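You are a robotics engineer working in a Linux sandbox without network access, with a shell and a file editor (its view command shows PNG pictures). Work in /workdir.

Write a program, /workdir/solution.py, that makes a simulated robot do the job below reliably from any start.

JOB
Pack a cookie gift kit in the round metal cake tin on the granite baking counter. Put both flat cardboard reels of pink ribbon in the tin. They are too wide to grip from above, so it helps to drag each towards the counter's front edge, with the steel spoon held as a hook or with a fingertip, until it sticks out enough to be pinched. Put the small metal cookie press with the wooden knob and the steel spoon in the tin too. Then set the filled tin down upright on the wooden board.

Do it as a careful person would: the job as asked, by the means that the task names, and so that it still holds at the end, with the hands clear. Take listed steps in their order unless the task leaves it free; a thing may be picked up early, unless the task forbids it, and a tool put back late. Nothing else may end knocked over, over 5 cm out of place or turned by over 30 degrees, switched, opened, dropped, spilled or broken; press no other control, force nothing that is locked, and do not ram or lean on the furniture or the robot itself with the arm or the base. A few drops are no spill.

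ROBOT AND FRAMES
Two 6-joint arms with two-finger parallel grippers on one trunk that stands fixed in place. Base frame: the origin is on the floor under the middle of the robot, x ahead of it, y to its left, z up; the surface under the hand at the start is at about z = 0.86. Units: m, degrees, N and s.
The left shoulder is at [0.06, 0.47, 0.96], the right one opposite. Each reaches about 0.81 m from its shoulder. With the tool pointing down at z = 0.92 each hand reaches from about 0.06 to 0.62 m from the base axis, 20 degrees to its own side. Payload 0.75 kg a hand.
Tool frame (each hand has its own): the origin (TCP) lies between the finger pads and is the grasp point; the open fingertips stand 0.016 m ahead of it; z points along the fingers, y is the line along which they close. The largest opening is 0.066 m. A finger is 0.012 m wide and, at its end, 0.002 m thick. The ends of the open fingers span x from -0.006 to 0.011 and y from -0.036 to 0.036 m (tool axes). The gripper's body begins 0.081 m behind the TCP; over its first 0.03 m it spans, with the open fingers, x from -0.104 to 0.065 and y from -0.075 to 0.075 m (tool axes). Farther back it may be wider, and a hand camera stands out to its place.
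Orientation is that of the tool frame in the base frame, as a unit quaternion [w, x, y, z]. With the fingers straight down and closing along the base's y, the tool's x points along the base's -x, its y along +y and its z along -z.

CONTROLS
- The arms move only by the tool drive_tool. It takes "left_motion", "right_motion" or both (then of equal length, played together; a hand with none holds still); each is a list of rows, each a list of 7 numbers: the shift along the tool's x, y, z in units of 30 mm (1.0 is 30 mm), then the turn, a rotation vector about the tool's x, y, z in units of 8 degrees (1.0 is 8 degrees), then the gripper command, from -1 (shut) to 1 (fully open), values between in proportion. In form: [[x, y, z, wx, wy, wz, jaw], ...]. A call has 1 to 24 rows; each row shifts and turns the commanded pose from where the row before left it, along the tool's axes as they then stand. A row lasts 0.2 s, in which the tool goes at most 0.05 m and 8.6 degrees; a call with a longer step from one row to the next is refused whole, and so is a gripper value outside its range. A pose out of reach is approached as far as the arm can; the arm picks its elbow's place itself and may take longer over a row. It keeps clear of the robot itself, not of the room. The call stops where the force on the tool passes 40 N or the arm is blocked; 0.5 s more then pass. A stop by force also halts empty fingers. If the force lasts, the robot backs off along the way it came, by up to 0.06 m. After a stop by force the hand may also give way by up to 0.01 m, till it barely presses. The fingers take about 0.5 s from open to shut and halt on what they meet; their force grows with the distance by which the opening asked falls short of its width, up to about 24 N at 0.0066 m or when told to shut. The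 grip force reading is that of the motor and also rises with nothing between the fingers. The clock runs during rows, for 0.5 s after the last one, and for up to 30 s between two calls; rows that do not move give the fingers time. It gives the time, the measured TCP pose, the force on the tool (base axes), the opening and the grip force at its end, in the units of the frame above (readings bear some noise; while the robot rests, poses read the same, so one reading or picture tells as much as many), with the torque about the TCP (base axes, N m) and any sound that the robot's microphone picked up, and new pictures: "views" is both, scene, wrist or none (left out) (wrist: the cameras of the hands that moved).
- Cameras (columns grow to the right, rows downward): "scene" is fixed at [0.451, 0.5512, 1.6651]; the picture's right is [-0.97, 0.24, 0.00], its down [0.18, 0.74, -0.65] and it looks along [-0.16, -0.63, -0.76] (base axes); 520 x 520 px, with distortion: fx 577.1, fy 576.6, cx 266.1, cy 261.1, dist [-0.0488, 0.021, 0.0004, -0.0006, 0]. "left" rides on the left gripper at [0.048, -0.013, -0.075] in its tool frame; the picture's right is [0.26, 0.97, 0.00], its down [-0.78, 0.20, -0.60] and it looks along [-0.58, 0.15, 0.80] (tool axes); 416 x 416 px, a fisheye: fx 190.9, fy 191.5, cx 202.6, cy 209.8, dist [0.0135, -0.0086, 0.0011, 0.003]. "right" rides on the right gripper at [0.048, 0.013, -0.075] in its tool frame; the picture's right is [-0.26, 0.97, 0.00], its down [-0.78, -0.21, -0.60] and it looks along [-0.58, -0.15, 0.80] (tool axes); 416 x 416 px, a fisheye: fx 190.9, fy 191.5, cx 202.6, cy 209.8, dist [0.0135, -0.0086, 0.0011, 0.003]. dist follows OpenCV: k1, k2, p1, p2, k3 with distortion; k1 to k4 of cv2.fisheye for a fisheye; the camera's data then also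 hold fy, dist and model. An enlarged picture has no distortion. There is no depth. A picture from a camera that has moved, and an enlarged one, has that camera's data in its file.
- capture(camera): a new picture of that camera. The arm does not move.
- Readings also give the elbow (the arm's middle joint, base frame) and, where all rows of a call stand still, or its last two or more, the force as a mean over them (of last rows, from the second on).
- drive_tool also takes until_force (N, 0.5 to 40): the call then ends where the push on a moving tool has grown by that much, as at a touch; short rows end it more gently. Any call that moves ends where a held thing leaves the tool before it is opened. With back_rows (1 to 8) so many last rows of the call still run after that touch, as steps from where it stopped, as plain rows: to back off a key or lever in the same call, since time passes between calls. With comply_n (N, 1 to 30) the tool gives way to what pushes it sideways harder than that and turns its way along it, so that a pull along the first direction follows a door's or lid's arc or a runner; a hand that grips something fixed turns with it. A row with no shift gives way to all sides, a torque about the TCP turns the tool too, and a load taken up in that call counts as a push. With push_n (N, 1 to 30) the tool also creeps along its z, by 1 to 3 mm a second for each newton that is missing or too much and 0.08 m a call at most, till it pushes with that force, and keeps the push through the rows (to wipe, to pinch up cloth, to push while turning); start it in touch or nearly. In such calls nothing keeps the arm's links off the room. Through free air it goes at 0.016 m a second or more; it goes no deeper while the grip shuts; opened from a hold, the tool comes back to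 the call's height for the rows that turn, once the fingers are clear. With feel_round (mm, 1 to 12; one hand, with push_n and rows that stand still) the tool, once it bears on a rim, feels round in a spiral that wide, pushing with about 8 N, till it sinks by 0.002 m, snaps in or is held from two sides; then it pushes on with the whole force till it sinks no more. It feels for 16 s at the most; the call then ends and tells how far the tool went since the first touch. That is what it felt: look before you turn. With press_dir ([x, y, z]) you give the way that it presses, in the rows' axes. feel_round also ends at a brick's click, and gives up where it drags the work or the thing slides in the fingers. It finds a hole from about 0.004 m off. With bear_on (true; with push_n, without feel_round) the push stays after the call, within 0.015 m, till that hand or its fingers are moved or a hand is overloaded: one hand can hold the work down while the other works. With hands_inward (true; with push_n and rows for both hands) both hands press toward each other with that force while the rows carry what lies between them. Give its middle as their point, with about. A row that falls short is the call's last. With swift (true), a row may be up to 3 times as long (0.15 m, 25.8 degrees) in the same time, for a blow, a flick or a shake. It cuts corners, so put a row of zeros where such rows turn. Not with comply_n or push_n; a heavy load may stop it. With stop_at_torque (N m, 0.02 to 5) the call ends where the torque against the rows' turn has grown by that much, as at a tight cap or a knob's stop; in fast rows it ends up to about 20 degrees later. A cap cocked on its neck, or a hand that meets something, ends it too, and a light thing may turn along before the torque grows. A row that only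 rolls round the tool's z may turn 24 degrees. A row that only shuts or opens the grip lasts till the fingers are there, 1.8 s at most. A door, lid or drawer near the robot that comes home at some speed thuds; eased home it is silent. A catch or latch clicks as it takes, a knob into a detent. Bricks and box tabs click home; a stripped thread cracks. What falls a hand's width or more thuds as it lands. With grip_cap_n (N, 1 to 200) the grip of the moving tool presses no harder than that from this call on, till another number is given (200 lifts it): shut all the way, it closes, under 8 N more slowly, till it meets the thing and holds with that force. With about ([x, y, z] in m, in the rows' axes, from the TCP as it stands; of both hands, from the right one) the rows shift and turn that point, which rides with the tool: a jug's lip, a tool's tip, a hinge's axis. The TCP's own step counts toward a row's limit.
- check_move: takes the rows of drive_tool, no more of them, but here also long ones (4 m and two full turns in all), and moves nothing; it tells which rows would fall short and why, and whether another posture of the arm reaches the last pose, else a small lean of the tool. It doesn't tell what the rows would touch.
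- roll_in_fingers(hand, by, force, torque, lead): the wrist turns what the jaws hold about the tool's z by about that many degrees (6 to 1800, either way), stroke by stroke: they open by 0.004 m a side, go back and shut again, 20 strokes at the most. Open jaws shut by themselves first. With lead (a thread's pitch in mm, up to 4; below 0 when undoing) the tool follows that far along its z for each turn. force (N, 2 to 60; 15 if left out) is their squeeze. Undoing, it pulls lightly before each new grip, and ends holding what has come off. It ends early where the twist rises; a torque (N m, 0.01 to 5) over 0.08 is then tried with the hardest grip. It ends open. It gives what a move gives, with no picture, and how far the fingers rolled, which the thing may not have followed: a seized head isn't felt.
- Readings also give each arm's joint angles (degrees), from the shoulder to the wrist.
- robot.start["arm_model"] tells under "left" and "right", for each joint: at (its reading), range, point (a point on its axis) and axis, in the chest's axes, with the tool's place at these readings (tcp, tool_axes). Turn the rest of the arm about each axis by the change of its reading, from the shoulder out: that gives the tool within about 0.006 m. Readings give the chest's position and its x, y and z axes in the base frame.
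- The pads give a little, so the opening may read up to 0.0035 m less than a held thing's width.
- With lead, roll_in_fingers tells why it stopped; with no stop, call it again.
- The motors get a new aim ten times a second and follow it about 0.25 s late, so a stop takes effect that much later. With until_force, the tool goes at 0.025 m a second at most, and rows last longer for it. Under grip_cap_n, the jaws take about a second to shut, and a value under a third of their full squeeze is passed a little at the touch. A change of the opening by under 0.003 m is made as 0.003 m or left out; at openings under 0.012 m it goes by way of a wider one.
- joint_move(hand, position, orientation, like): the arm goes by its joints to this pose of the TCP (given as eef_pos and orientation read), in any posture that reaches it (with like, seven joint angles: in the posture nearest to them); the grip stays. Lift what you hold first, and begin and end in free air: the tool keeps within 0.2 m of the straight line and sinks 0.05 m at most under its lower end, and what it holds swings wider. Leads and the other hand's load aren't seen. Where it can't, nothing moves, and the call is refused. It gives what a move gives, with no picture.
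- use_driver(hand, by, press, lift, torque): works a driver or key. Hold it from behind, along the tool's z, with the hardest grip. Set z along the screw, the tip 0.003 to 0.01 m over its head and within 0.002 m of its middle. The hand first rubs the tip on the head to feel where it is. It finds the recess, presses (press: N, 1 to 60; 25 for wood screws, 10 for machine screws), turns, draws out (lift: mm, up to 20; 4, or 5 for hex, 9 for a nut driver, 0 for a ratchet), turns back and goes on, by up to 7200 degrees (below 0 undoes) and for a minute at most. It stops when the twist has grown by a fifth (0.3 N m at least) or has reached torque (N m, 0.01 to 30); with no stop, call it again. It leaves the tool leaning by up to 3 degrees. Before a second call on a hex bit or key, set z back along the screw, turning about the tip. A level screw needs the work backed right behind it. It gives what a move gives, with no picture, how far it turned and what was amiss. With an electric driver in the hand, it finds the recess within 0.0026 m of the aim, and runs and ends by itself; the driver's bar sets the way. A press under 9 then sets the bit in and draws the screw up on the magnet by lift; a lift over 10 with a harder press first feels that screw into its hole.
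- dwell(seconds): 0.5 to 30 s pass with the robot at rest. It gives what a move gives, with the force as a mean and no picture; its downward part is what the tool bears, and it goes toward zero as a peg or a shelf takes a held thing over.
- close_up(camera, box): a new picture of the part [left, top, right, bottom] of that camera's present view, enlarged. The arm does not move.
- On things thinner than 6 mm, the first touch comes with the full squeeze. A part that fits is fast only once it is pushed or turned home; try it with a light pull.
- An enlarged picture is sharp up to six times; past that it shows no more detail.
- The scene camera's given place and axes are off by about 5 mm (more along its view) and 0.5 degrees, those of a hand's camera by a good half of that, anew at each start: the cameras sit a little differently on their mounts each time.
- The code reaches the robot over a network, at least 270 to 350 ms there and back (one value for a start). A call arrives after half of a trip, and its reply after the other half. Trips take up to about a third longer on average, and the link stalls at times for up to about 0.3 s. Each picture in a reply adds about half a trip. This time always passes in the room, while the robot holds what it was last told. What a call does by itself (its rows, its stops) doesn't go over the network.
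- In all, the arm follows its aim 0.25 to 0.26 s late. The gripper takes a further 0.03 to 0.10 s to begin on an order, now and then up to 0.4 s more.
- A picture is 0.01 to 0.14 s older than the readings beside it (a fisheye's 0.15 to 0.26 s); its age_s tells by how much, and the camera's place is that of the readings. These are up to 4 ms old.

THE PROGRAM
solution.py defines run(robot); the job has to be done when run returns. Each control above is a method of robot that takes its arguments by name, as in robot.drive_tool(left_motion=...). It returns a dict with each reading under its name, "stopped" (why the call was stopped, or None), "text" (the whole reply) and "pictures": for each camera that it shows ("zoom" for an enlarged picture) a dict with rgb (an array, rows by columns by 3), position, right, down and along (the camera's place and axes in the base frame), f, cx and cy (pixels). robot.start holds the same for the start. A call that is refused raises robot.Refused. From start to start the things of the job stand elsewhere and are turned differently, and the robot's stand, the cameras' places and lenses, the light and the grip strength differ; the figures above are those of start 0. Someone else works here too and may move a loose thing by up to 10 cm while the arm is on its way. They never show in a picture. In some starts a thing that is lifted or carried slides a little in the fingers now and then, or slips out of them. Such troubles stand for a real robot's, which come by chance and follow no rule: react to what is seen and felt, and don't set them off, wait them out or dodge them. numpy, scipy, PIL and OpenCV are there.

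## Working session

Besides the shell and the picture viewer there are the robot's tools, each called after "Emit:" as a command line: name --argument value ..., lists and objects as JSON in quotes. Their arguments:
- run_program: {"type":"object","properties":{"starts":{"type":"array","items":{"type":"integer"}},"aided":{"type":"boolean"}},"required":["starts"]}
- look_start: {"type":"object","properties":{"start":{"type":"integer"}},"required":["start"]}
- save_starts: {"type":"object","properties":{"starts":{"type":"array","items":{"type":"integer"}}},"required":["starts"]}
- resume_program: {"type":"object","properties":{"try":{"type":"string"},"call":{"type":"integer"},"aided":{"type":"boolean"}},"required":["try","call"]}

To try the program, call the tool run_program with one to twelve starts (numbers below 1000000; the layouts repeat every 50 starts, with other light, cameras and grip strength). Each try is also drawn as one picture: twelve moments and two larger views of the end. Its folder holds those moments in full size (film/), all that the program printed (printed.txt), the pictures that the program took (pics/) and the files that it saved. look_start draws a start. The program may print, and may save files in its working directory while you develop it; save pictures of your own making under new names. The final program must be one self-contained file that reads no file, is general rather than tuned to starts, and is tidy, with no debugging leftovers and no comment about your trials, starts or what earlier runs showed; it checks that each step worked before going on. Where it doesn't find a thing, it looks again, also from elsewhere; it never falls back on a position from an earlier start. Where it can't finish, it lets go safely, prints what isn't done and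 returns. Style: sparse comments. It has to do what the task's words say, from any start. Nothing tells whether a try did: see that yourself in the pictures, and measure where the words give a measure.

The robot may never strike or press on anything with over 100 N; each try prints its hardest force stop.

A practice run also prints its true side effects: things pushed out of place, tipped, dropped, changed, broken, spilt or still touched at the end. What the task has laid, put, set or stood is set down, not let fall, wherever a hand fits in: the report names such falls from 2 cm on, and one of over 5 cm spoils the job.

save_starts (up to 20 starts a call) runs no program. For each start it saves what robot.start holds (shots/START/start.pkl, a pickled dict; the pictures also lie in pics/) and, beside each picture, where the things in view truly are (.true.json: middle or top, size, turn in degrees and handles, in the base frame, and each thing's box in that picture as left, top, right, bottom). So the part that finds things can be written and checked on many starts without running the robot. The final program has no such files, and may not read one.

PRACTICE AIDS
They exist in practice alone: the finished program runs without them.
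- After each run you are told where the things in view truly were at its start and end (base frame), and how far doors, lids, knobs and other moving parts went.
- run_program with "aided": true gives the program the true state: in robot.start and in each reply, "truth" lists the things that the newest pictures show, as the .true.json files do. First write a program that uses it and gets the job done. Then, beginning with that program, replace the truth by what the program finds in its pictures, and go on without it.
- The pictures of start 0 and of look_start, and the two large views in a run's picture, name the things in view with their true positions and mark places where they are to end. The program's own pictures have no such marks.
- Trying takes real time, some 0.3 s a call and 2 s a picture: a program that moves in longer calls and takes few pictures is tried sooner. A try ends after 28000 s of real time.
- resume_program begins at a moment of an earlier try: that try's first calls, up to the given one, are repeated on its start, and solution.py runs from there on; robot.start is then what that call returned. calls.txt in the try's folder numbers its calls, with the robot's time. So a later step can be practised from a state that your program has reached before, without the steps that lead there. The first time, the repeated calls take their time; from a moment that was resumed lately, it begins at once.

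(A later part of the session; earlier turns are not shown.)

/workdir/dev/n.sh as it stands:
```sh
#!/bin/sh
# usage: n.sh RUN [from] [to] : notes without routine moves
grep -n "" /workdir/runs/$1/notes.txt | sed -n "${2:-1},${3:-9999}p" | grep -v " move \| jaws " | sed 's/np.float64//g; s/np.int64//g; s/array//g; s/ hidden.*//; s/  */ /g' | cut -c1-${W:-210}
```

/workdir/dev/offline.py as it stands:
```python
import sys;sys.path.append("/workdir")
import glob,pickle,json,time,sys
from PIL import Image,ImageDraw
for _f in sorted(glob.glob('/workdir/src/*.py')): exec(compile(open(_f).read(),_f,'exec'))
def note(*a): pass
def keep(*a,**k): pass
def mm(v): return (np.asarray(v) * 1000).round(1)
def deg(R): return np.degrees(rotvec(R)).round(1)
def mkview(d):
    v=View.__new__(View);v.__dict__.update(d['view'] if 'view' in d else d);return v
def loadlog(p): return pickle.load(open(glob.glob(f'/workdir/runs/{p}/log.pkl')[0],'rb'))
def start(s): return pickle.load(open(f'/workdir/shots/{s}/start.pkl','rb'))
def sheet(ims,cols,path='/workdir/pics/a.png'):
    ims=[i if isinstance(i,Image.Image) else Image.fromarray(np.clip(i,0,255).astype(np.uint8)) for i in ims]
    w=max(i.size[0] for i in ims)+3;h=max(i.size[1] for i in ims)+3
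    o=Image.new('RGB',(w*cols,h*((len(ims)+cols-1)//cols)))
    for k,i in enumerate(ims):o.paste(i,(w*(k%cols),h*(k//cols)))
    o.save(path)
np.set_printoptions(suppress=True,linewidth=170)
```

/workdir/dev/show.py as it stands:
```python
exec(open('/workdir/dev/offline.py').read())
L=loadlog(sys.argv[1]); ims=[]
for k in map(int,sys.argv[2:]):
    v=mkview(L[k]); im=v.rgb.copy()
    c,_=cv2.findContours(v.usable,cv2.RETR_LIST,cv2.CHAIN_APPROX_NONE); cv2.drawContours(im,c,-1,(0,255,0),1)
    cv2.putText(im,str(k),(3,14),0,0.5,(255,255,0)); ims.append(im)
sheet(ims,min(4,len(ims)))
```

View /workdir/runs/011_start0/film.png

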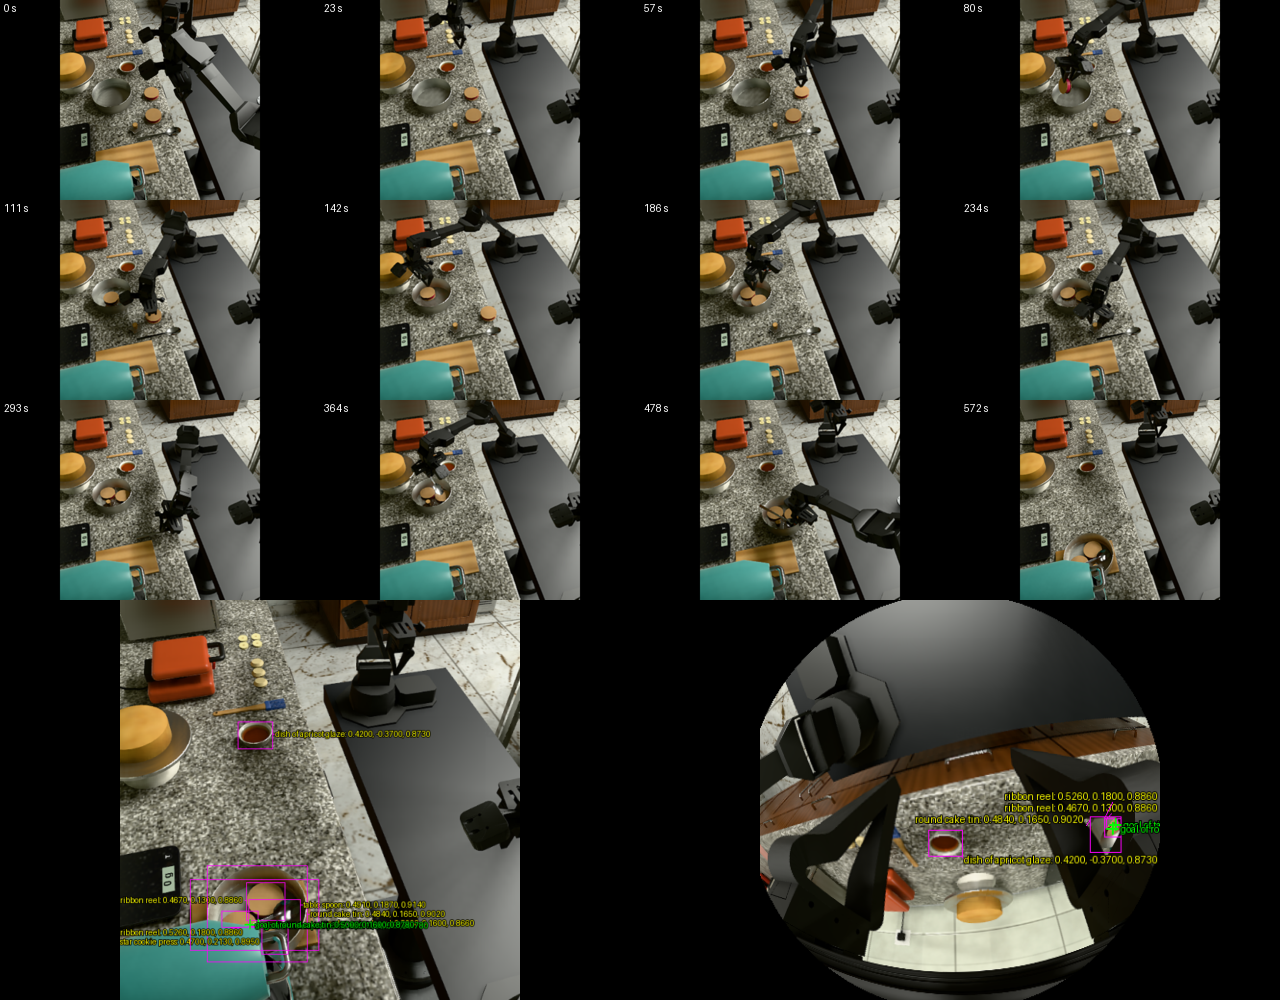

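```bash
cd /workdir && n=$(grep -n "the spoon in the tin" runs/011_start0/notes.txt | head -1 | cut -d: -f1); W=230 sh dev/n.sh 011_start0 $n; grep -n TROUBLE runs/011_start0/notes.txt
```

```text
197:===== the spoon in the tin
198:spoon down left (0, 0, 0) None
199:spoon down left (0, 0, 180) None
200:spoon down left (-0.02, 0, 0) None
201:spoon down left (-0.02, 0, 180) None
202:spoon down left (0.018, 0, 0) None
203:spoon down left (0.018, 0, 180) None
204:spoon down left (0, 12, 0) None
205:spoon down left (0, 12, 180) None
206:spoon down left (-0.02, 12, 0) None
207:spoon down left (-0.02, 12, 180) None
208:spoon down left (0.018, 12, 0) None
209:spoon down left (0.018, 12, 180) None
210:spoon down left (0, -12, 0) None
211:spoon down left (0, -12, 180) None
212:spoon down left (-0.02, -12, 0) None
213:spoon down left (-0.02, -12, 180) None
214:spoon down left (0.018, -12, 0) None
215:spoon down left (0.018, -12, 180) None
216:spoon down left (0, 22, 0) None
217:spoon down left (0, 22, 180) None
218:spoon down left (-0.02, 22, 0) None
219:spoon down left (-0.02, 22, 180) None
220:spoon down left (0.018, 22, 0) None
221:spoon down left (0.018, 22, 180) None
222:spoon down left (0, -22, 0) None
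223:spoon down left (0, -22, 180) None
224:spoon down left (-0.02, -22, 0) None
225:spoon down left (-0.02, -22, 180) None
226:spoon down left (0.018, -22, 0) None
227:spoon down left (0.018, -22, 180) None
228:spoon down right (0, -22, 0) ((14.0), (15.1), ([-0.49, 0.84, -0.23]))
229:spoon right (0, -22, 0)
231:right look 27 146 pos [0.2987 0.0689 0.9584] surprise [0.9 1.2 1.6] [ 0.1 0.6 -0.5]
232: seen spoon [0.3398 0.0618] -178 1.39 gone 5.6
239:right look 28 147 pos [0.3301 0.0645 0.8769] surprise [ 0.2 0.5 -0.5] [ 0.1 -0.1 0.2]
241:right look 29 159 pos [0.3295 0.065 0.902 ] surprise [-0. -0.3 0.1] [-0.2 -0.2 -0. ]
242:spoon down right (0, -22, 0) ((14.0), (15.1), ([-0.49, 0.84, -0.23]))
243:right STOPPED stopped in row 9 (right hand): the held thing left the tool; the commanded pose is now the measured one [-2.1 -2.6 -1.3] 0.0 [('stopped', 'stopped in row 9 (right hand): the held thing left the tool; the commande
245:TROUBLE the right arm stopped: stopped in row 9 (right hand): the held thing left the tool; the commanded pose is now the measured one
250:left look 30 115 pos [0.3008 0.1475 1.076 ] surprise [ 0.5 -0.5 0. ] [ 0. -0. -0.2]
252:left look 31 152 pos [0.4204 0.0576 1.064 ] surprise [-0.8 -0.4 0.4] [0.1 0.1 0.3]
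254:left look 32 142 pos [0.3351 0.0684 1.0774] surprise [ 0.3 0.7 -0.5] [-0.3 -0. -0.1]
257:right look 33 149 pos [ 0.3684 -0.3058 1.0751] surprise [ 0.9 -2.1 0.3] [0.3 0.5 0.3]
259:right look 34 146 pos [ 0.4651 -0.1778 1.0574] surprise [-1.1 0.2 -0.6] [ 0.1 -0.3 -0.2]
261:right look 35 143 pos [ 0.3409 -0.0775 1.0832] surprise [1.2 1.2 1.2] [-0.1 -0.1 0.1]
262:survey [0.006 0.266] [('tin', ([ 0.5098, -0.1775]), 0.27, 0), ('board', ([0.493, 0.153]), 1.57, 0), ('press', ([ 0.5332, -0.1406]), (0.17), 0), ('spoon', ([ 0.3972, -0.0302]), 1.92, 159), ('reel', ([ 0.4655, -0.175 ]), (0.25),
263:===== the spoon in the tin
264:spoon down right (0, 0, 0) ((14.0), (17.0), ([-0.49, 0.84, -0.23]))
265:spoon right (0, 0, 0)
267:right look 36 130 pos [ 0.3927 -0.027 0.9522] surprise [-0.9 0. -0.9] [-0.6 0. 0.1]
268: seen spoon [ 0.406 -0.0323] 160 1.66 gone 9.0
273:right look 37 216 pos [ 0.4044 -0.0332 0.8772] surprise [ 0.4 0.2 -0.3] [ 0.3 -0. 0.1]
275:right look 38 167 pos [ 0.406 -0.0319 0.8994] surprise [-0.2 -0. 0.3] [-0.1 0.1 -0. ]
276:spoon down right (0, 0, 0) ((14.0), (17.0), ([-0.49, 0.84, -0.23]))
278:right look 39 135 pos [ 0.5011 -0.2154 0.9894] surprise [-0.7 -1.6 -0.5] [ 0.2 0.2 -0.1]
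279: seen tin [ 0.5098 -0.1776] 0 0.15 gone 0.1
286:right look 40 168 pos [ 0.4967 -0.2147 0.9235] surprise [ 0.4 0.5 -0.4] [0. 0. 0.1]
291:right look 41 126 pos [ 0.4822 -0.1623 1.0189] surprise [-0.1 -0.1 0. ] [-0. -0. -0.1]
292: seen tin [ 0.5106 -0.178 ] 0 0.54 gone 1.0
293: seen reel [ 0.5343 -0.2114] 0 0.29 gone 0.9
294: seen press [ 0.5344 -0.1409] 0 0.28 gone 1.2
295:===== the tin on the board
298:left RESYNC [-0.03273659 -5.19878869 9.43826498 -0.15677567 -4.80178567 1.07507219]
299:left look 42 109 pos [0.4943 0.1166 1.0148] surprise [-3.2 0.5 -2.5] [ 0.4 -0.1 0.2]
300: seen board [0.4965 0.153 ] 0 1.49 gone 3.5
301:goals [[0.487, 0.145], [0.477, 0.145], [0.466, 0.145]] [(0.0), (0.0), (0.0), (-5.0), (-5.0), (-5.0), (-5.0), (-5.0), (-5.0)]
302:carry right (-147.04602855214543, 90, 0) [ 0.38 -0.03] 0
305:right look 43 108 pos [ 0.497 -0.1999 1.0105] surprise [1. 0.6 0.2] [-0.5 -0.4 -0. ]
306: seen tin [ 0.5114 -0.1783] 0 0.5 gone 0.9
307: seen reel [ 0.535 -0.2112] 0 0.32 gone 0.8
308: seen press [ 0.5349 -0.1407] 0 0.47 gone 0.6
310:right look 44 141 pos [ 0.4384 -0.2346 0.9571] surprise [-0.3 -0.7 -0.5] [ 0.4 -0.1 -0. ]
311: seen tin [ 0.5112 -0.1783] 0 0.13 gone 0.2
312: seen press [ 0.5339 -0.1415] 0 0.3 gone 1.3
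320:right glance 45 [([0.52, -0.182, 0.92], 2)]
323:right glance 46 [([0.389, -0.034, 0.921], 1)]
325:right glance 47 [([0.388, -0.034, 0.895], 3)]
330:right look 48 93 pos [ 0.3815 -0.0607 1.0247] surprise [0.3 1.5 1.6] [ 0.1 0.1 -0.1]
331: seen tin [ 0.3819 -0.0424] 0 0.45 gone 12.6
332: seen reel [ 0.3995 -0.0817] 0 0.17 gone 8.7
333: seen press [ 0.4161 -0.015 ] 0 0.31 gone 15.0
334:===== the tin on the board
337:left RESYNC [-0.06767851 2.33191763 -4.71058788 -0.1513412 2.97714383 -0.4542825 ]
338:left look 49 119 pos [0.5043 0.1256 1.0099] surprise [ 0.4 -0.8 0.3] [ 0.2 -0.1 -0. ]
339: seen board [0.496 0.153] 0 1.46 gone 0.5
340:goals [[0.486, 0.145], [0.476, 0.145], [0.466, 0.145]] [(0.0), (0.0), (0.0), (-5.0), (-5.0), (-5.0), (-5.0), (-5.0), (-5.0)]
341:carry left (122.14920853401061, 90, 0) [0.486 0.145] 60
343:left look 50 66 pos [0.3892 0.0092 1.0134] surprise [0.6 0.8 0.4] [-0.7 -0.2 -0.1]
344: seen tin [ 0.3818 -0.0414] 0 0.35 gone 1.0
345: seen reel [ 0.399 -0.0805] 0 0.2 gone 1.3
346: seen press [ 0.4154 -0.0144] 0 0.32 gone 1.0
348:left look 51 67 pos [0.3327 0.0304 0.9636] surprise [ 0.6 -0.9 0.9] [ 0.4 0.1 -0.1]
349: seen tin [ 0.3826 -0.0431] 0 0.15 gone 1.8
350: seen reel [ 0.4014 -0.0822] 0 0.19 gone 2.9
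351: seen press [ 0.4162 -0.0144] 0 0.4 gone 0.8
360:left glance 52 [([0.393, -0.023, 0.934], 3)]
364:left glance 53 [([0.482, 0.165, 0.936], 3)]
365:TROUBLE the tin is not in the fingers
371:left look 54 123 pos [0.3031 0.1496 1.0816] surprise [ 1.3 1.5 -0.8] [-0.2 0.3 -0. ]
373:left look 55 125 pos [0.4213 0.0605 1.0626] surprise [-1. -0.6 1.4] [ 0.4 -0. 0. ]
375:left look 56 142 pos [0.3345 0.0699 1.0795] surprise [ 0.8 -0.1 -0.2] [-0.4 -0. 0.1]
378:right look 57 146 pos [ 0.3612 -0.3031 1.0757] surprise [ 0.7 -1.7 0.1] [0.1 0.5 0.1]
380:right look 58 141 pos [ 0.4685 -0.1755 1.0563] surprise [-1.7 0.7 -0.7] [ 0.2 -0.2 -0. ]
382:right look 59 132 pos [ 0.3407 -0.0781 1.0813] surprise [1.2 0.8 0.9] [-0.1 -0.1 -0. ]
385:left look 60 94 pos [0.2649 0.2735 1.025 ] surprise [-1.8 1.2 -3. ] [ 0.2 0.1 -0.3]
387:left look 61 120 pos [0.4025 0.1415 1.0161] surprise [-0.4 -0.8 0.2] [ 0. -0. 0.]
389:left look 62 102 pos [0.5181 0.0285 1.0195] surprise [-1.3 -1. 0.2] [ 0.1 -0.4 -0.1]
391:left look 63 108 pos [0.2732 0.0264 1.0082] surprise [ 1.8 -0. 2.2] [-0.5 0.3 0.1]
394:right look 64 143 pos [ 0.4209 -0.0387 1.0086] surprise [-0.8 -0.1 -0.6] [ 0.1 0.1 -0. ]
396:right look 65 157 pos [ 0.5481 -0.1206 1.0295] surprise [-1.4 0.7 -0.4] [ 0. -0.3 0. ]
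398:right look 66 143 pos [ 0.456 -0.3343 1.0426] surprise [ 2.3 -2.7 0.4] [-0.1 0.4 0.1]
400:right look 67 106 pos [ 0.275 -0.2024 1.0148] surprise [-0.5 0.9 -0.1] [ 0.1 0. -0. ]
245:TROUBLE the right arm stopped: stopped in row 9 (right hand): the held thing left the tool; the commanded pose is now the measured one
365:TROUBLE the tin is not in the fingers
```

```bash
cd /workdir && sed -n '232,245p;352,370p' runs/011_start0/notes.txt | cut -c1-200 | sed 's/  */ /g'; for s in 1 3; do echo; grep -B9 -A5 "TROUBLE" runs/011_start$s/notes.txt | cut -c1-200| sed 's/  */ /g'; done
```

```text
 seen spoon [0.3398 0.0618] -178 1.39 gone 5.6
right jaws 0.026 w 0.0258 0.1 pos [0.2989 0.0689 0.9565] F [3. 9.2 5.7]
right move [0.3254 0.0614 0.8876] err [-2.7 -4.1 -7.4] [-1.1 0.5 -0.1] F [ 3.5 10.3 3.5] w 0.0258 0.1
right move [0.3254 0.0614 0.8876] err [-0. -0.4 -4.2] [0.1 0.1 0.1] F [-0.4 1.8 -7.5] w 0.0258 0.1
right move [0.3254 0.0614 0.8876] err [ 0.8 -0.9 2.5] [ 0.2 -0.1 -0.1] F [ 1.3 -0.2 -9. ] w 0.0258 0.0
right move [0.331 0.0615 0.8717] err [-2.7 2.5 5.7] [ 0. -0.4 0.1] F [-10.3 -25.5 1.1] w 0.026 0.9
right jaws 0 w 0.0073 3.9 pos [0.3298 0.0639 0.8774] F [-3.6 -9.6 4.7]
right look 28 147 pos [0.3301 0.0645 0.8769] surprise [ 0.2 0.5 -0.5] [ 0.1 -0.1 0.2] hidden [-9.1 0.5 3.8] [ 1.2 -1.2 -0.3]
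right move [0.331 0.0615 0.8987] err [-1.6 3.3 0.3] [ 0.1 -0.4 0.2] F [ 0.2 -0.8 -8.7] w 0.007 3.0
right look 29 159 pos [0.3295 0.065 0.902 ] surprise [-0. -0.3 0.1] [-0.2 -0.2 -0. ] hidden [-8.9 0.1 3.9] [ 1.1 -1.5 -0.4]
spoon down right (0, -22, 0) (np.float64(14.0), np.float64(15.1), array([-0.49, 0.84, -0.23]))
right STOPPED stopped in row 9 (right hand): the held thing left the tool; the commanded pose is now the measured one [-2.1 -2.6 -1.3] 0.0 [('stopped', 'stopped in row 9 (right hand): the held thing l
right move [ 0.4952 -0.2115 0.9932] err [-64.7 110.8 -22.4] [ 4.4 7.8 23.6] F [-2.1 -2.6 -1.3] w 0.0 18.0
TROUBLE the right arm stopped: stopped in row 9 (right hand): the held thing left the tool; the commanded pose is now the measured one
left jaws 0.024 w 0.024 0.2 pos [0.3325 0.0307 0.964 ] F [ 13.3 -20. 3. ]
left move [0.333 0.0306 0.947 ] err [-1.6 0.7 3.2] [-0. 0.1 -0.1] F [ 4.1 -8.2 5.6] w 0.024 0.1
left move [0.333 0.0306 0.947 ] err [ 0.5 -0.3 4.1] [-0.3 -0.2 -0. ] F [-8. 12.6 -1.1] w 0.024 0.0
left move [0.333 0.0306 0.947 ] err [0.5 0.3 0.5] [-0.1 -0.2 0.1] F [ 1.5 -3.7 6.5] w 0.024 0.1
left move [0.333 0.0306 0.902 ] err [ 1.4 -0.2 0.1] [ 0.2 0.1 -0. ] F [ 2.8 -4.2 6.3] w 0.0238 0.1
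left jaws 0 w 0.0015 23.9 pos [0.3337 0.0308 0.8988] F [-3.9 4.4 2.8]
left move [0.3319 0.0323 0.9379] err [ 0.1 0.7 -10.5] [1.4 0.7 0. ] F [ 14.1 -22. -2.4] w 0.001 23.9
left move [0.3319 0.0323 0.9379] err [-0.6 -0.6 0.8] [-0.1 -0.1 0.2] F [ 14.3 -21.7 -2.5] w 0.001 23.8
left glance 52 [([0.393, -0.023, 0.934], 3)]
left move [0.3972 0.1387 0.9379] err [-1.9 -2.7 2.3] [-0.5 -0.1 -0.4] F [ 15.5 -17.7 -1.8] w 0.001 23.8
left move [0.3972 0.1387 0.9379] err [-1. -0.6 2.7] [-0.2 -0.1 -0. ] F [-12.6 11.1 -6. ] w 0.001 23.8
left move [0.3972 0.1387 0.9379] err [-0.6 -0.2 2.8] [-0.2 -0.1 -0.2] F [-11.1 10.1 -3.8] w 0.001 23.6
left glance 53 [([0.482, 0.165, 0.936], 3)]
TROUBLE the tin is not in the fingers
right jaws 0.066 w 0.0656 0.2 pos [ 0.0987 -0.2743 1.1293] F [0.3 2.1 0.8]
left jaws 0.019 w 0.019 0.0 pos [0.3995 0.1387 0.9422] F [-11.6 12.3 -3.7]
left move [0.397 0.1385 0.97 ] err [ 2.3 0.2 -1.9] [-0.1 -0.4 0.3] F [ 1.2 -0.3 -9.4] w 0.019 0.0
left jaws 0.066 w 0.066 0.0 pos [0.3996 0.1387 0.9701] F [ 0.3 1. -9. ]
left move [0.3 0.15 1.08] err [ 1.9 -2. 2.4] [-0.2 -0.4 0. ] F [ 9.9 -16. 8.8] w 0.066 0.1

right move [ 0.4264 -0.1343 0.947 ] err [ 0.9 -0.6 -0.2] [-0.1 -0.3 0.2] F [3.1 2. 6.9] w 0.0242 0.0
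right move [ 0.4264 -0.1343 0.902 ] err [-0.5 0.8 0.4] [0.1 0.2 0.1] F [2. 3.3 6.1] w 0.0242 0.1
right jaws 0 w 0.0016 32.7 pos [ 0.4243 -0.1318 0.9016] F [-4. -2.6 3.6]
right move [ 0.4249 -0.1356 0.9259] err [-2.1 -0.7 -9. ] [-0.6 1.4 -0.1] F [17.1 16.1 -3.4] w 0.0008 33.0
right move [ 0.4249 -0.1356 0.9259] err [ 0.3 -0.7 -0.3] [-0.1 0.1 0. ] F [ 2.5 3.3 -9.2] w 0.0008 32.8
right glance 29 [([0.497, -0.09, 0.916], 1)]
right move [ 0.3969 -0.0627 0.9259] err [-0.3 0.4 6.1] [ 0.6 -0.5 0. ] F [-14.3 -18.2 -6.6] w 0.0008 32.4
right move [ 0.3969 -0.0627 0.9259] err [-0.2 0.6 1. ] [ 0.2 -0.2 0. ] F [ -9.2 -11.3 -2.8] w 0.0008 33.4
right glance 30 [([0.468, -0.016, 0.917], 1)]
TROUBLE the tin is not in the fingers
right jaws 0.018799999999999997 w 0.0187 0.1 pos [ 0.3968 -0.0623 0.9263] F [-3.3 -3.6 -1.6]
right move [ 0.3968 -0.0621 0.97 ] err [ 1.7 1.2 -1.4] [ 0. 0. -0.1] F [-1.1 -1.7 -9.3] w 0.0187 0.0
right jaws 0.066 w 0.0659 0.2 pos [ 0.3987 -0.0605 0.9691] F [ 9.6 10.7 5.1]
left jaws 0.066 w 0.0659 0.0 pos [0.098 0.2768 1.1229] F [ 0. -0.3 0.1]
right move [ 0.1 -0.27 1.12] err [ 4. -4.5 3.8] [ 1.6 -1. -0.4] F [2.2 9.4 6.5] w 0.0659 0.1

left move [0.2887 0.0056 0.902 ] err [-0.8 0.9 5. ] [-0. -0.3 0.2] F [ 1.1 -2.6 5.9] w 0.0241 0.1
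left jaws 0 w 0.0014 32.9 pos [0.2887 0.0065 0.9052] F [ 1.6 -1.4 7.1]
left move [0.2878 0.0073 0.9379] err [-2.3 2. -8.3] [ 1.1 0.5 -0. ] F [ 11. -24.3 -2.4] w 0.001 33.8
left move [0.2878 0.0073 0.9379] err [-0.5 -0.5 -0.4] [-0. -0.1 0. ] F [ 1.7 -5.8 -9.4] w 0.001 33.2
left glance 43 [([0.321, -0.083, 0.924], 1)]
left move [0.32 0.1124 0.9379] err [-0.3 -0.6 3.3] [-0.7 -0.2 -0.1] F [ 10.4 -18.4 -3.1] w 0.001 33.2
left move [0.32 0.1124 0.9379] err [0.2 0.6 3.7] [-0.5 -0.2 0.3] F [-8.4 12.5 -5.1] w 0.001 33.0
left move [0.32 0.1124 0.9379] err [0.1 0.4 1. ] [ 0.1 -0.1 -0.1] F [-9.1 15.2 -5. ] w 0.001 33.1
left glance 44 [([0.413, 0.085, 0.925], 1)]
TROUBLE the tin is not in the fingers
right jaws 0.066 w 0.0661 0.1 pos [ 0.0992 -0.2753 1.1251] F [0.5 2.2 0.8]
left jaws 0.019 w 0.0189 0.0 pos [0.321 0.1124 0.9397] F [-2.7 4.5 0.7]
left move [0.3199 0.1129 0.97 ] err [-0.7 -1.1 0.4] [-0.3 0. -0.2] F [ 0.5 -1.8 -9.5] w 0.0189 0.0
left jaws 0.066 w 0.0658 0.0 pos [0.3194 0.1119 0.972 ] F [ 5.2 -8.4 -4.6]
left move [0.42 0.06 1.06] err [-0.4 -0.7 2.1] [-0.1 0.1 -0.1] F [-16.4 20.4 -10.8] w 0.0658 0.0
```

```bash
cd /workdir && n=$(grep -n "the press in the tin" runs/011_start2/notes.txt | head -1 | cut -d: -f1); W=200 sh dev/n.sh 011_start2 $n | grep -v "down .*None" | head -90
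```

```text
134:===== the press in the tin
136:right look 21 71 pos [ 0.5113 -0.0914 0.9554] surprise [ 0.4 0.8 -0. ] [-0.4 0.3 0.1]
137: seen reel [ 0.5138 -0.0896] 0 0.48 gone 1.0
138: seen reel [ 0.5557 -0.16 ] 0 0.27 gone 2.1
139: seen press [0.4558 0.0237] 0 0.23 gone 0.9
147:right look 22 65 pos [ 0.545 -0.0813 0.9594] surprise [ 0.3 0.4 -0.1] [ 0.1 0.2 -0. ]
148: seen reel [ 0.547 -0.0803] 0 0.36 gone 0.6
149: seen reel [ 0.5582 -0.1585] 0 0.36 gone 3.0
151:press down right 18 8.6 ((([ 0.48445, -0.1259 ]), (0.008580000000000018)), 145.4157497761594) 9.2
152:press right 18
154:right look 23 165 pos [0.4403 0.0142 0.9475] surprise [-0.9 -0.3 -0.5] [-0.1 0. -0. ]
155: seen tin [ 0.5317 -0.1247] 0 0.03 gone 3.5
156: seen reel [ 0.5463 -0.0802] 0 0.12 gone 0.7
157: seen reel [ 0.557 -0.1577] 0 0.12 gone 1.5
158: seen press [0.3748 0.0149] 0 0.57 gone 81.5
159:MOVED the press has moved
160:===== the press in the tin
161:press down right 0 8.6 ((([ 0.48511846, -0.13354052]), (0.008580000000000039)), 10.415749776159402) 10.6
162:press right 0
164:right look 24 135 pos [0.3773 0.0152 0.9533] surprise [-0.8 -0.5 -0.5] [0.1 0.2 0.1]
165: seen reel [ 0.5568 -0.1571] 0 0.07 gone 2.0
166: seen reel [ 0.5473 -0.0827] 0 0.07 gone 2.4
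167: seen press [0.3743 0.0154] 0 0.49 gone 0.7
168: seen spoon [0.3475 0.0651] -64 1.71 gone 86.6
169:MOVED the spoon has moved
170:===== the press in the tin
171:press down right 0 8.6 ((([ 0.48511846, -0.13354052]), (0.008580000000000039)), 10.415749776159402) 10.6
172:press right 0
174:right look 25 119 pos [0.3774 0.0141 0.9483] surprise [0.3 0.7 0.3] [0.2 0. 0. ]
175: seen reel [ 0.5576 -0.1569] 0 0.06 gone 1.7
176: seen press [0.3744 0.0157] 0 0.52 gone 0.3
177: seen spoon [0.3469 0.0645] -64 1.43 gone 0.9
183:right look 26 124 pos [0.3774 0.0147 0.9306] surprise [1. 0.3 0. ] [ 0. 0.1 -0.1]
184:press down right 0 8.6 ((([ 0.48511846, -0.13354052]), (0.008580000000000039)), 10.415749776159402) 10.6
186:right look 27 178 pos [ 0.4867 -0.1339 0.9754] surprise [ 0.4 -0.1 1.1] [-0.4 -0.2 0. ]
187: seen tin [ 0.5318 -0.1245] 0 0.12 gone 3.6
197:right look 28 145 pos [ 0.5031 -0.1615 1.0149] surprise [0.1 0.2 0.5] [0.2 0.2 0. ]
198: seen tin [ 0.5321 -0.1245] 0 0.4 gone 3.9
199: seen reel [ 0.5453 -0.0813] 0 0.22 gone 2.0
200: seen reel [ 0.5555 -0.1577] 0 0.19 gone 2.9
201: seen press [ 0.4849 -0.1345] 0 0.4 gone 1.0
202:===== the spoon in the tin
214:spoon down right (0, -12, 0) ((14.0), (17.0), ([-0.33, -0.91, -0.23]))
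215:spoon right (0, -12, 0)
217:right look 29 145 pos [0.3572 0.0458 0.951 ] surprise [-0.4 -0.1 -1.2] [0.4 0. 0.1]
218: seen tin [ 0.5311 -0.1246] 0 0.02 gone 1.0
219: seen reel [ 0.5583 -0.1568] 0 0.05 gone 1.7
220: seen press [ 0.4858 -0.1354] 0 0.04 gone 1.3
221: seen spoon [0.3113 0.1409] 113 1.62 gone 84.3
222:MOVED the spoon has moved
223:===== the spoon in the tin
248:spoon down right (-0.02, 22, 0) ((16.0), (19.0), ([ 0. , 0.98, -0.21]))
249:spoon right (-0.02, 22, 0)
251:right look 30 139 pos [0.3329 0.0896 0.9496] surprise [-0.6 -1. -0.6] [-0.2 -0.4 -0.1]
252: seen spoon [0.3091 0.1462] 114 1.72 gone 5.7
258:right look 31 87 pos [0.322 0.1234 0.8794] surprise [ 0.3 -0.5 -1.1] [-0.3 0.1 -0.5]
259:right STOPPED None [ 7. 10.6 0.3] 0.0083 [('stopped', None), ('time', 278.5), ('right hand out of reach, approached as far as the arm can', 'row 3 (row 3: joint 2 at its end (1 is at the shoulder)
261:TROUBLE the right arm stopped: fell short
262:right STOPPED stopped in row 1 (right hand): the force on the tool changed by as much as was asked; the commanded pose now lies on the row's line, as far along as the tool got [-2.4 -4.8 0.8] 0.00
265:right STOPPED None [-1. 0. 0.5] 0.026 [('stopped', None), ('time', 283.6), ('right hand out of reach, approached as far as the arm can', 'row 5 (row 5: the arm is stretched; short by 0.011 m and 0
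268:right STOPPED None [ 8.2 13.7 -1.1] 0.0437 [('stopped', None), ('time', 286.6), ('right hand out of reach, approached as far as the arm can', 'row 3 (row 3: the arm is stretched; short by 0.009 m 
272:right RESYNC [-0.60869161 2.87344169 -0.03409608 0.67790928 0.24339917 -0.59460491]
274:left look 32 123 pos [0.3029 0.1494 1.0805] surprise [0.2 0.6 0.5] [-0.1 0.1 0.1]
276:left look 33 155 pos [0.4195 0.0597 1.0591] surprise [-0. -1.2 -0.8] [-0.1 -0. -0.1]
278:left look 34 150 pos [0.3336 0.0686 1.0798] surprise [-0.4 0.5 0.8] [ 0.2 -0. -0.1]
281:right look 35 189 pos [ 0.3608 -0.2984 1.0786] surprise [0.3 1. 3.6] [0.1 0.2 0.4]
283:right look 36 187 pos [ 0.4678 -0.1803 1.0563] surprise [ 0.2 0.5 -0.2] [-0.1 0. -0.1]
285:right look 37 135 pos [ 0.3412 -0.0795 1.0808] surprise [-0.8 0.4 -0.6] [0. 0.1 0.2]
286:survey [-0.002 0.269] [('tin', ([ 0.5323, -0.1246]), 0.17, 0), ('board', ([0.496, 0.165]), 1.57, 0), ('press', ([ 0.4839, -0.135 ]), (0.17), 0), ('spoon', ([0.3128, 0.1426]), 2.03, 112), ('reel', 
287:===== the spoon in the tin
312:spoon down right (-0.02, 22, 0) ((16.0), (19.0), ([ 0. , 0.98, -0.21]))
313:spoon right (-0.02, 22, 0)
315:right look 38 126 pos [0.3321 0.093 0.9446] surprise [ 0.4 -1.1 -0.9] [ 0.2 -0.4 -0. ]
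316: seen spoon [0.3109 0.1473] 112 1.73 gone 5.0
319:right RESYNC [-0.11788489 0.0080818 -2.66213554 0.16698822 0.99671631 0.46077153]
322:right look 39 85 pos [0.3216 0.1273 0.8795] surprise [ 0. -0.4 -1.2] [ 0. -0.2 -0.6]
323:right STOPPED None [-2.7 -4.3 -1.4] 0.0079 [('stopped', None), ('time', 344.1), ('right hand out of reach, approached as far as the arm can', 'row 2 (row 2: the arm is stretched; short by 0.007 m 
325:TROUBLE the right arm stopped: fell short
326:right STOPPED stopped in row 2 (right hand): the held thing left the tool; the commanded pose is now the measured one [ -8.8 -15.8 -1. ] 0.0 [('stopped', 'stopped in row 2 (right hand): the held t
329:right STOPPED None [ -7. -11. 1.3] 0.018 [('stopped', None), ('time', 349.3), ('right hand out of reach, approached as far as the arm can', 'row 4 (row 4: the arm is stretched; short by 0.012 m an
332:right STOPPED None [-5.1 -9.4 1.4] 0.0358 [('stopped', None), ('time', 352.8), ('right hand out of reach, approached as far as the arm can', 'row 3 (row 3: joint 2 at its end (1 is at the shoulder
337:left look 40 113 pos [0.2989 0.1459 1.0724] surprise [0.4 0.4 0. ] [-0.2 -0.1 0.2]
339:left look 41 149 pos [0.4208 0.0567 1.055 ] surprise [ 0.3 -0.7 -0.8] [-0.1 0. 0. ]
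341:left look 42 145 pos [0.3325 0.0703 1.0826] surprise [-0.6 0.4 0.7] [ 0.1 0.1 -0.1]
344:right look 43 165 pos [ 0.3642 -0.3019 1.0755] surprise [-0. 0.8 2.3] [-0.2 0.5 0.5]
346:right look 44 189 pos [ 0.4707 -0.179 1.06 ] surprise [-0.3 0.1 0.3] [-0. 0. -0.1]
348:right look 45 127 pos [ 0.3371 -0.078 1.0808] surprise [-0.8 0.1 -0.7] [-0.1 -0. 0.2]
349:survey [-0.002 0.269] [('tin', ([ 0.532 , -0.1248]), 0.14, 0), ('board', ([0.495, 0.165]), 1.56, 0), ('press', ([ 0.4841, -0.1353]), (0.17), 0), ('spoon', ([0.3159, 0.1454]), 2.0, 110), ('reel', (
350:===== the spoon in the tin
375:spoon down right (-0.02, 22, 0) ((16.0), (19.0), ([ 0. , 0.98, -0.21]))
```

```bash
cd /workdir && for s in 0 1 2 3; do echo start $s; grep -n "jaws 0 " runs/011_start$s/notes.txt | awk '{print $1,$5,$6}' | tr '\n' ';'; echo; done; for s in 1 2 3; do grep -A14 "^spoon [lr]" runs/011_start$s/notes.txt | grep -v look | cut -c1-170| sed 's/  */ /g' | head -14; done; cat runs/011_start0/calls.txt | sed -n '1,3p'
```

```text
start 0
29:right 0.0 18.7;50:right 0.0252 23.2;80:right 0.0 16.7;98:right 0.0 18.6;117:right 0.0248 22.9;148:right 0.0 18.5;173:right 0.0189 21.6;238:right 0.0073 3.9;272:right 0.008 4.4;317:right 0.0027 23.9;357:left 0.0015 23.9;
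start 1
28:right 0.0 25.7;47:right 0.0277 31.7;77:right 0.0 23.4;96:right 0.0 25.4;114:right 0.0285 32.4;143:right 0.0 25.7;168:right 0.0168 30.3;234:right 0.0016 32.7;288:left 0.0059 32.8;335:left 0.0031 33.9;
start 2
28:right 0.0 21.7;49:right 0.0288 27.4;79:right 0.0 21.7;95:right 0.0 22.2;111:right 0.027 27.9;140:right 0.0 21.7;181:right 0.0169 25.2;257:right 0.0083 3.8;321:right 0.0079 5.7;385:right 0.0073 19.8;
start 3
27:right 0.0 26.2;46:right 0.0276 33.1;79:right 0.0 26.2;97:right 0.0 25.5;116:right 0.0248 32.3;145:right 0.0 25.8;168:right 0.0168 32.5;203:right 0.0066 32.6;252:right 0.0035 33.2;289:left 0.0014 32.9;
spoon left (0.018, -12, 0)
right move [ 0.1 -0.27 1.12] err [-0. -2.1 5.5] [ 0.9 -0.5 -0.4] F [2.6 9.3 6.5] w 0.0659 0.1
left move [0.2511 0.1282 0.9533] err [-3.1 2.5 -6. ] [1.1 0.8 0.5] F [-7. 12.8 -2.8] w 0.0659 0.1
 seen spoon [0.297 0.125] -180 1.71 gone 5.3
left jaws 0.026 w 0.0261 0.1 pos [0.2487 0.1285 0.9466] F [-3.3 7.7 0. ]
left move [0.2696 0.1249 0.8897] err [ 0.4 -1.3 1.5] [-0.4 -0.1 -0.5] F [ 0.3 -4.2 6.3] w 0.0261 0.1
left move [0.2696 0.1249 0.8897] err [ 0.8 0.3 -1.3] [ 0.2 -0.1 0.1] F [-6.7 13.4 -0.7] w 0.0261 0.0
left move [0.2728 0.1249 0.873 ] err [-0. -1. 4.1] [-0.1 -0.3 -0.1] F [ 0.2 -5.6 14.4] w 0.0254 0.0
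left jaws 0 w 0.0059 32.8 pos [0.273 0.1236 0.8771] F [ 0.3 -6.8 15.2]
left move [0.2728 0.1249 0.9 ] err [-0. 1. -0.1] [ 0.3 -0.1 0.4] F [ -0.9 1.7 -10.8] w 0.0059 32.8
spoon down left (0.018, -12, 0) (np.float64(13.1), np.float64(14.7), array([-0.33, 0.92, -0.21]))
left move [ 0.4797 -0.0071 0.9898] err [-1.4 -2.2 -4.4] [ 0.3 0.5 -0.4] F [-24.2 22.9 -8.6] w 0.0059 32.9
spoon right (0, -12, 0)
right move [0.3569 0.0439 0.9533] err [ 0.9 1. -1.3] [-0.4 -0.7 0.1] F [-16.8 -24.5 -5.4] w 0.0658 0.0
 seen tin [ 0.5311 -0.1246] 0 0.02 gone 1.0
 seen reel [ 0.5583 -0.1568] 0 0.05 gone 1.7
 seen press [ 0.4858 -0.1354] 0 0.04 gone 1.3
 seen spoon [0.3113 0.1409] 113 1.62 gone 84.3
MOVED the spoon has moved
===== the spoon in the tin
spoon down left (0, 0, 0) None
spoon down left (0, 0, 180) None
spoon down left (-0.02, 0, 0) None
spoon down left (-0.02, 0, 180) None
spoon down left (0.018, 0, 0) None
spoon down left (0.018, 0, 180) None
spoon right (0, 0, 0)
right move [0.2782 0.0272 0.956 ] err [ 2.7 -1.6 1. ] [-0.3 -0.5 -0.7] F [ -4.6 -12.1 -0.9] w 0.0658 0.0
 seen spoon [0.2872 0.0285] -179 1.79 gone 6.1
right jaws 0.026 w 0.0259 0.2 pos [0.2808 0.0246 0.9576] F [ -7. -16. -1.6]
right move [0.2842 0.0284 0.891 ] err [-0.5 0.1 0.3] [-0. -0.1 0.4] F [0.3 3.4 5.6] w 0.0259 0.1
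right move [0.2842 0.0284 0.874 ] err [-0.2 -0.6 2.2] [-0. -0.1 -0.1] F [ 3.6 9.7 13.2] w 0.0252 0.0
right jaws 0 w 0.0066 32.6 pos [0.2849 0.0266 0.8762] F [-1.8 -3.1 10.6]
right move [0.2842 0.0284 0.901 ] err [ 0.6 -1.2 -6.4] [-0.6 0.2 -0.3] F [-0.8 -0.5 -8.1] w 0.0066 33.1
spoon down right (0, 0, 0) (np.float64(16.0), np.float64(17.8), array([ 0. , 0.98, -0.21]))
right move [ 0.4714 -0.1896 0.9953] err [-1.5 1.7 -3.8] [0.1 0.5 0.1] F [20. 17.1 6.4] w 0.0066 32.9
 seen tin [ 0.4724 -0.1685] 0 0.21 gone 1.0
1 0.5 s close_up
2 1.2 s close_up
3 3.5 s drive_tool
```

```bash
cd /workdir && python3 dev/show.py 011_start0 27 28 29 37 38 39 40 41
```

```text
(no output)
```

View /workdir/pics/a.png

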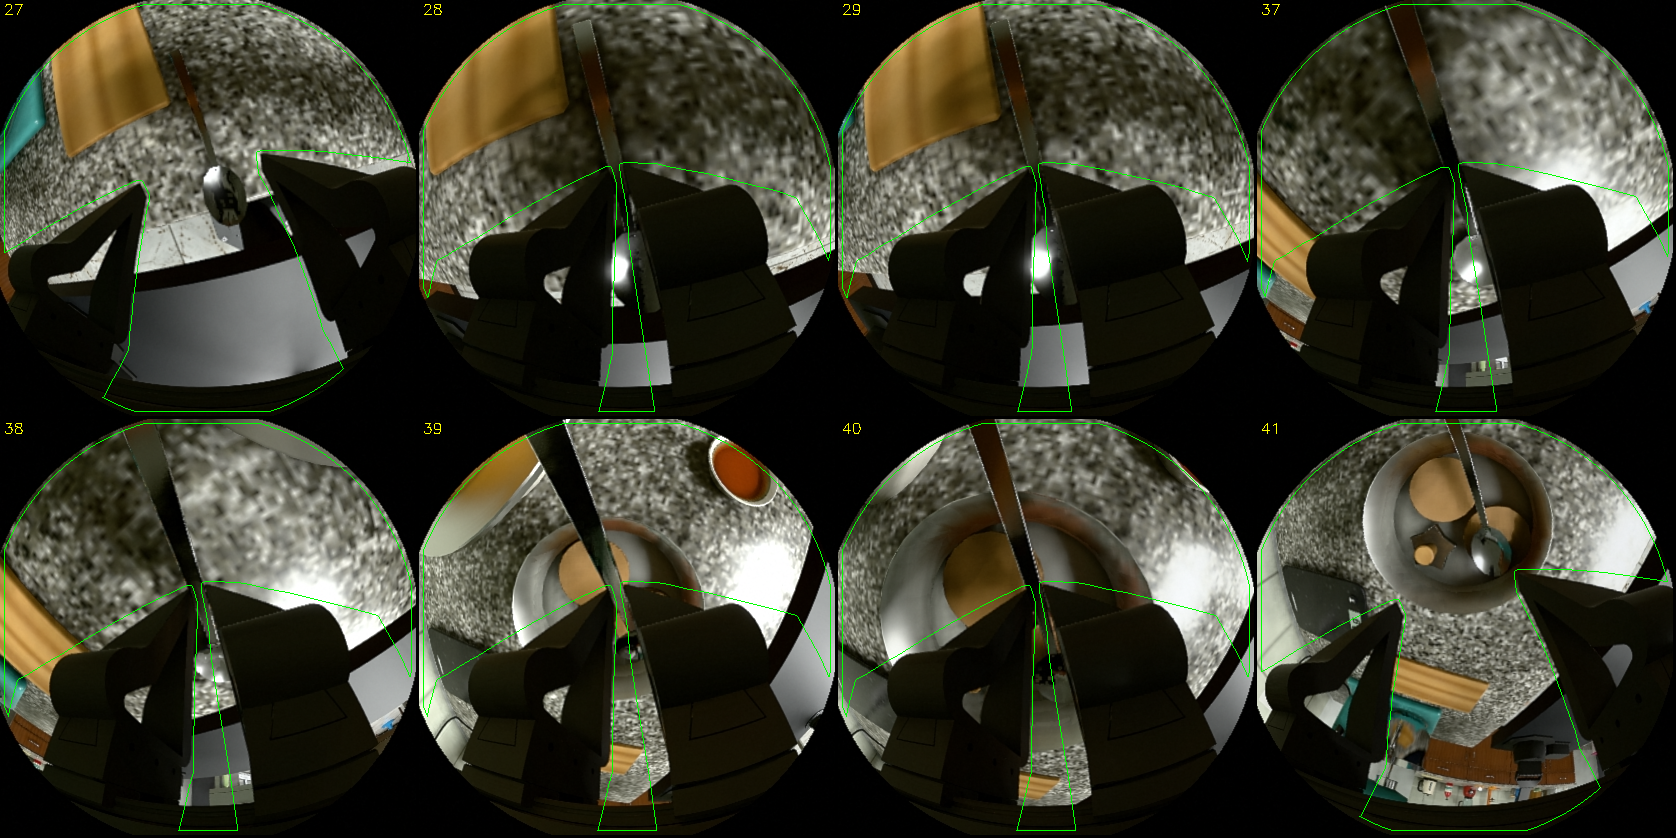

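```bash
cd /workdir && python3 dev/show.py 011_start0 49 52 53 54 55 56 61 62; tail -22 runs/011_start1/notes.txt | grep -v "move\|jaws" | cut -c1-200; grep "survey" runs/011_start[13]/notes.txt | sed 's/np.float64//g; s/np.int64//g; s/array//g; s/  */ /g' | cut -c1-330
```

```text
left glance 46 [([0.47, -0.011, 0.934], 4)]
left glance 47 [([0.438, 0.207, 0.931], 4)]
left glance 48 [([0.44, 0.208, 0.902], 0)]
left look 49 90 pos [0.4415 0.1731 1.0169] surprise [0.6 0.3 0.5] [ 0.  -0.1 -0. ] hidden [0.7 2.3 0.8] [ 1.7 -1.7 -1.8]
  seen tin [0.4396 0.2112] 0 0.11 gone 5.4
  seen reel [0.4802 0.226 ] 0 0.36 gone 7.1
  seen press [0.4162 0.2557] 0 0.17 gone 15.6
runs/011_start1/notes.txt:survey [0.002 0.219] [('tin', ([ 0.478 , -0.0772]), 0.22, 0), ('board', ([0.446, 0.212]), 1.55, 0), ('press', ([0.4433, 0.0693]), (0.21), 0), ('spoon', ([0.2919, 0.1265]), 1.79, 178), ('reel', ([ 0.2801, -0.0295]), (0.28), 0), ('reel', ([ 0.2686, -0.2074]), (0.24), 0)]
runs/011_start1/notes.txt:survey [0.002 0.219] [('tin', ([ 0.466 , -0.0132]), 0.2, 0), ('board', ([0.4475, 0.2125]), 1.55, 0), ('press', ([ 0.4218, -0.0092]), (0.2), 0), ('spoon', ([0.2919, 0.1265]), 1.8, 178), ('reel', ([0.4792, 0.0261]), (0.17), 0), ('reel', ([ 0.4931, -0.0473]), (0.15), 0)]
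runs/011_start3/notes.txt:survey [-0.014 0.212] [('tin', ([ 0.4712, -0.1695]), 0.37, 0), ('board', ([0.4365, 0.117 ]), 1.5, 0), ('press', ([ 0.3799, -0.0205]), (0.23), 0), ('spoon', ([0.2812, 0.0272]), 1.69, -179), ('reel', ([ 0.2569, -0.2949]), (0.3), 0), ('reel', ([ 0.2924, -0.0618]), (0.29), 0)]
runs/011_start3/notes.txt:survey [-0.014 0.212] [('tin', ([0.4077, 0.0916]), 0.07, 0), ('press', ([0.3826, 0.0536]), (0.28), 0), ('spoon', ([0.4073, 0.0655]), 0, 90), ('reel', ([0.4485, 0.0845]), (0.18), 0), ('reel', ([0.4234, 0.1332]), 0, 0)]
runs/011_start3/notes.txt:survey [-0.014 0.212] [('tin', ([0.4077, 0.0916]), 0.07, 0), ('press', ([0.3826, 0.0536]), (0.28), 0), ('spoon', ([0.4073, 0.0655]), 0, 90), ('reel', ([0.4485, 0.0845]), (0.18), 0), ('reel', ([0.4234, 0.1332]), 0, 0)]
```

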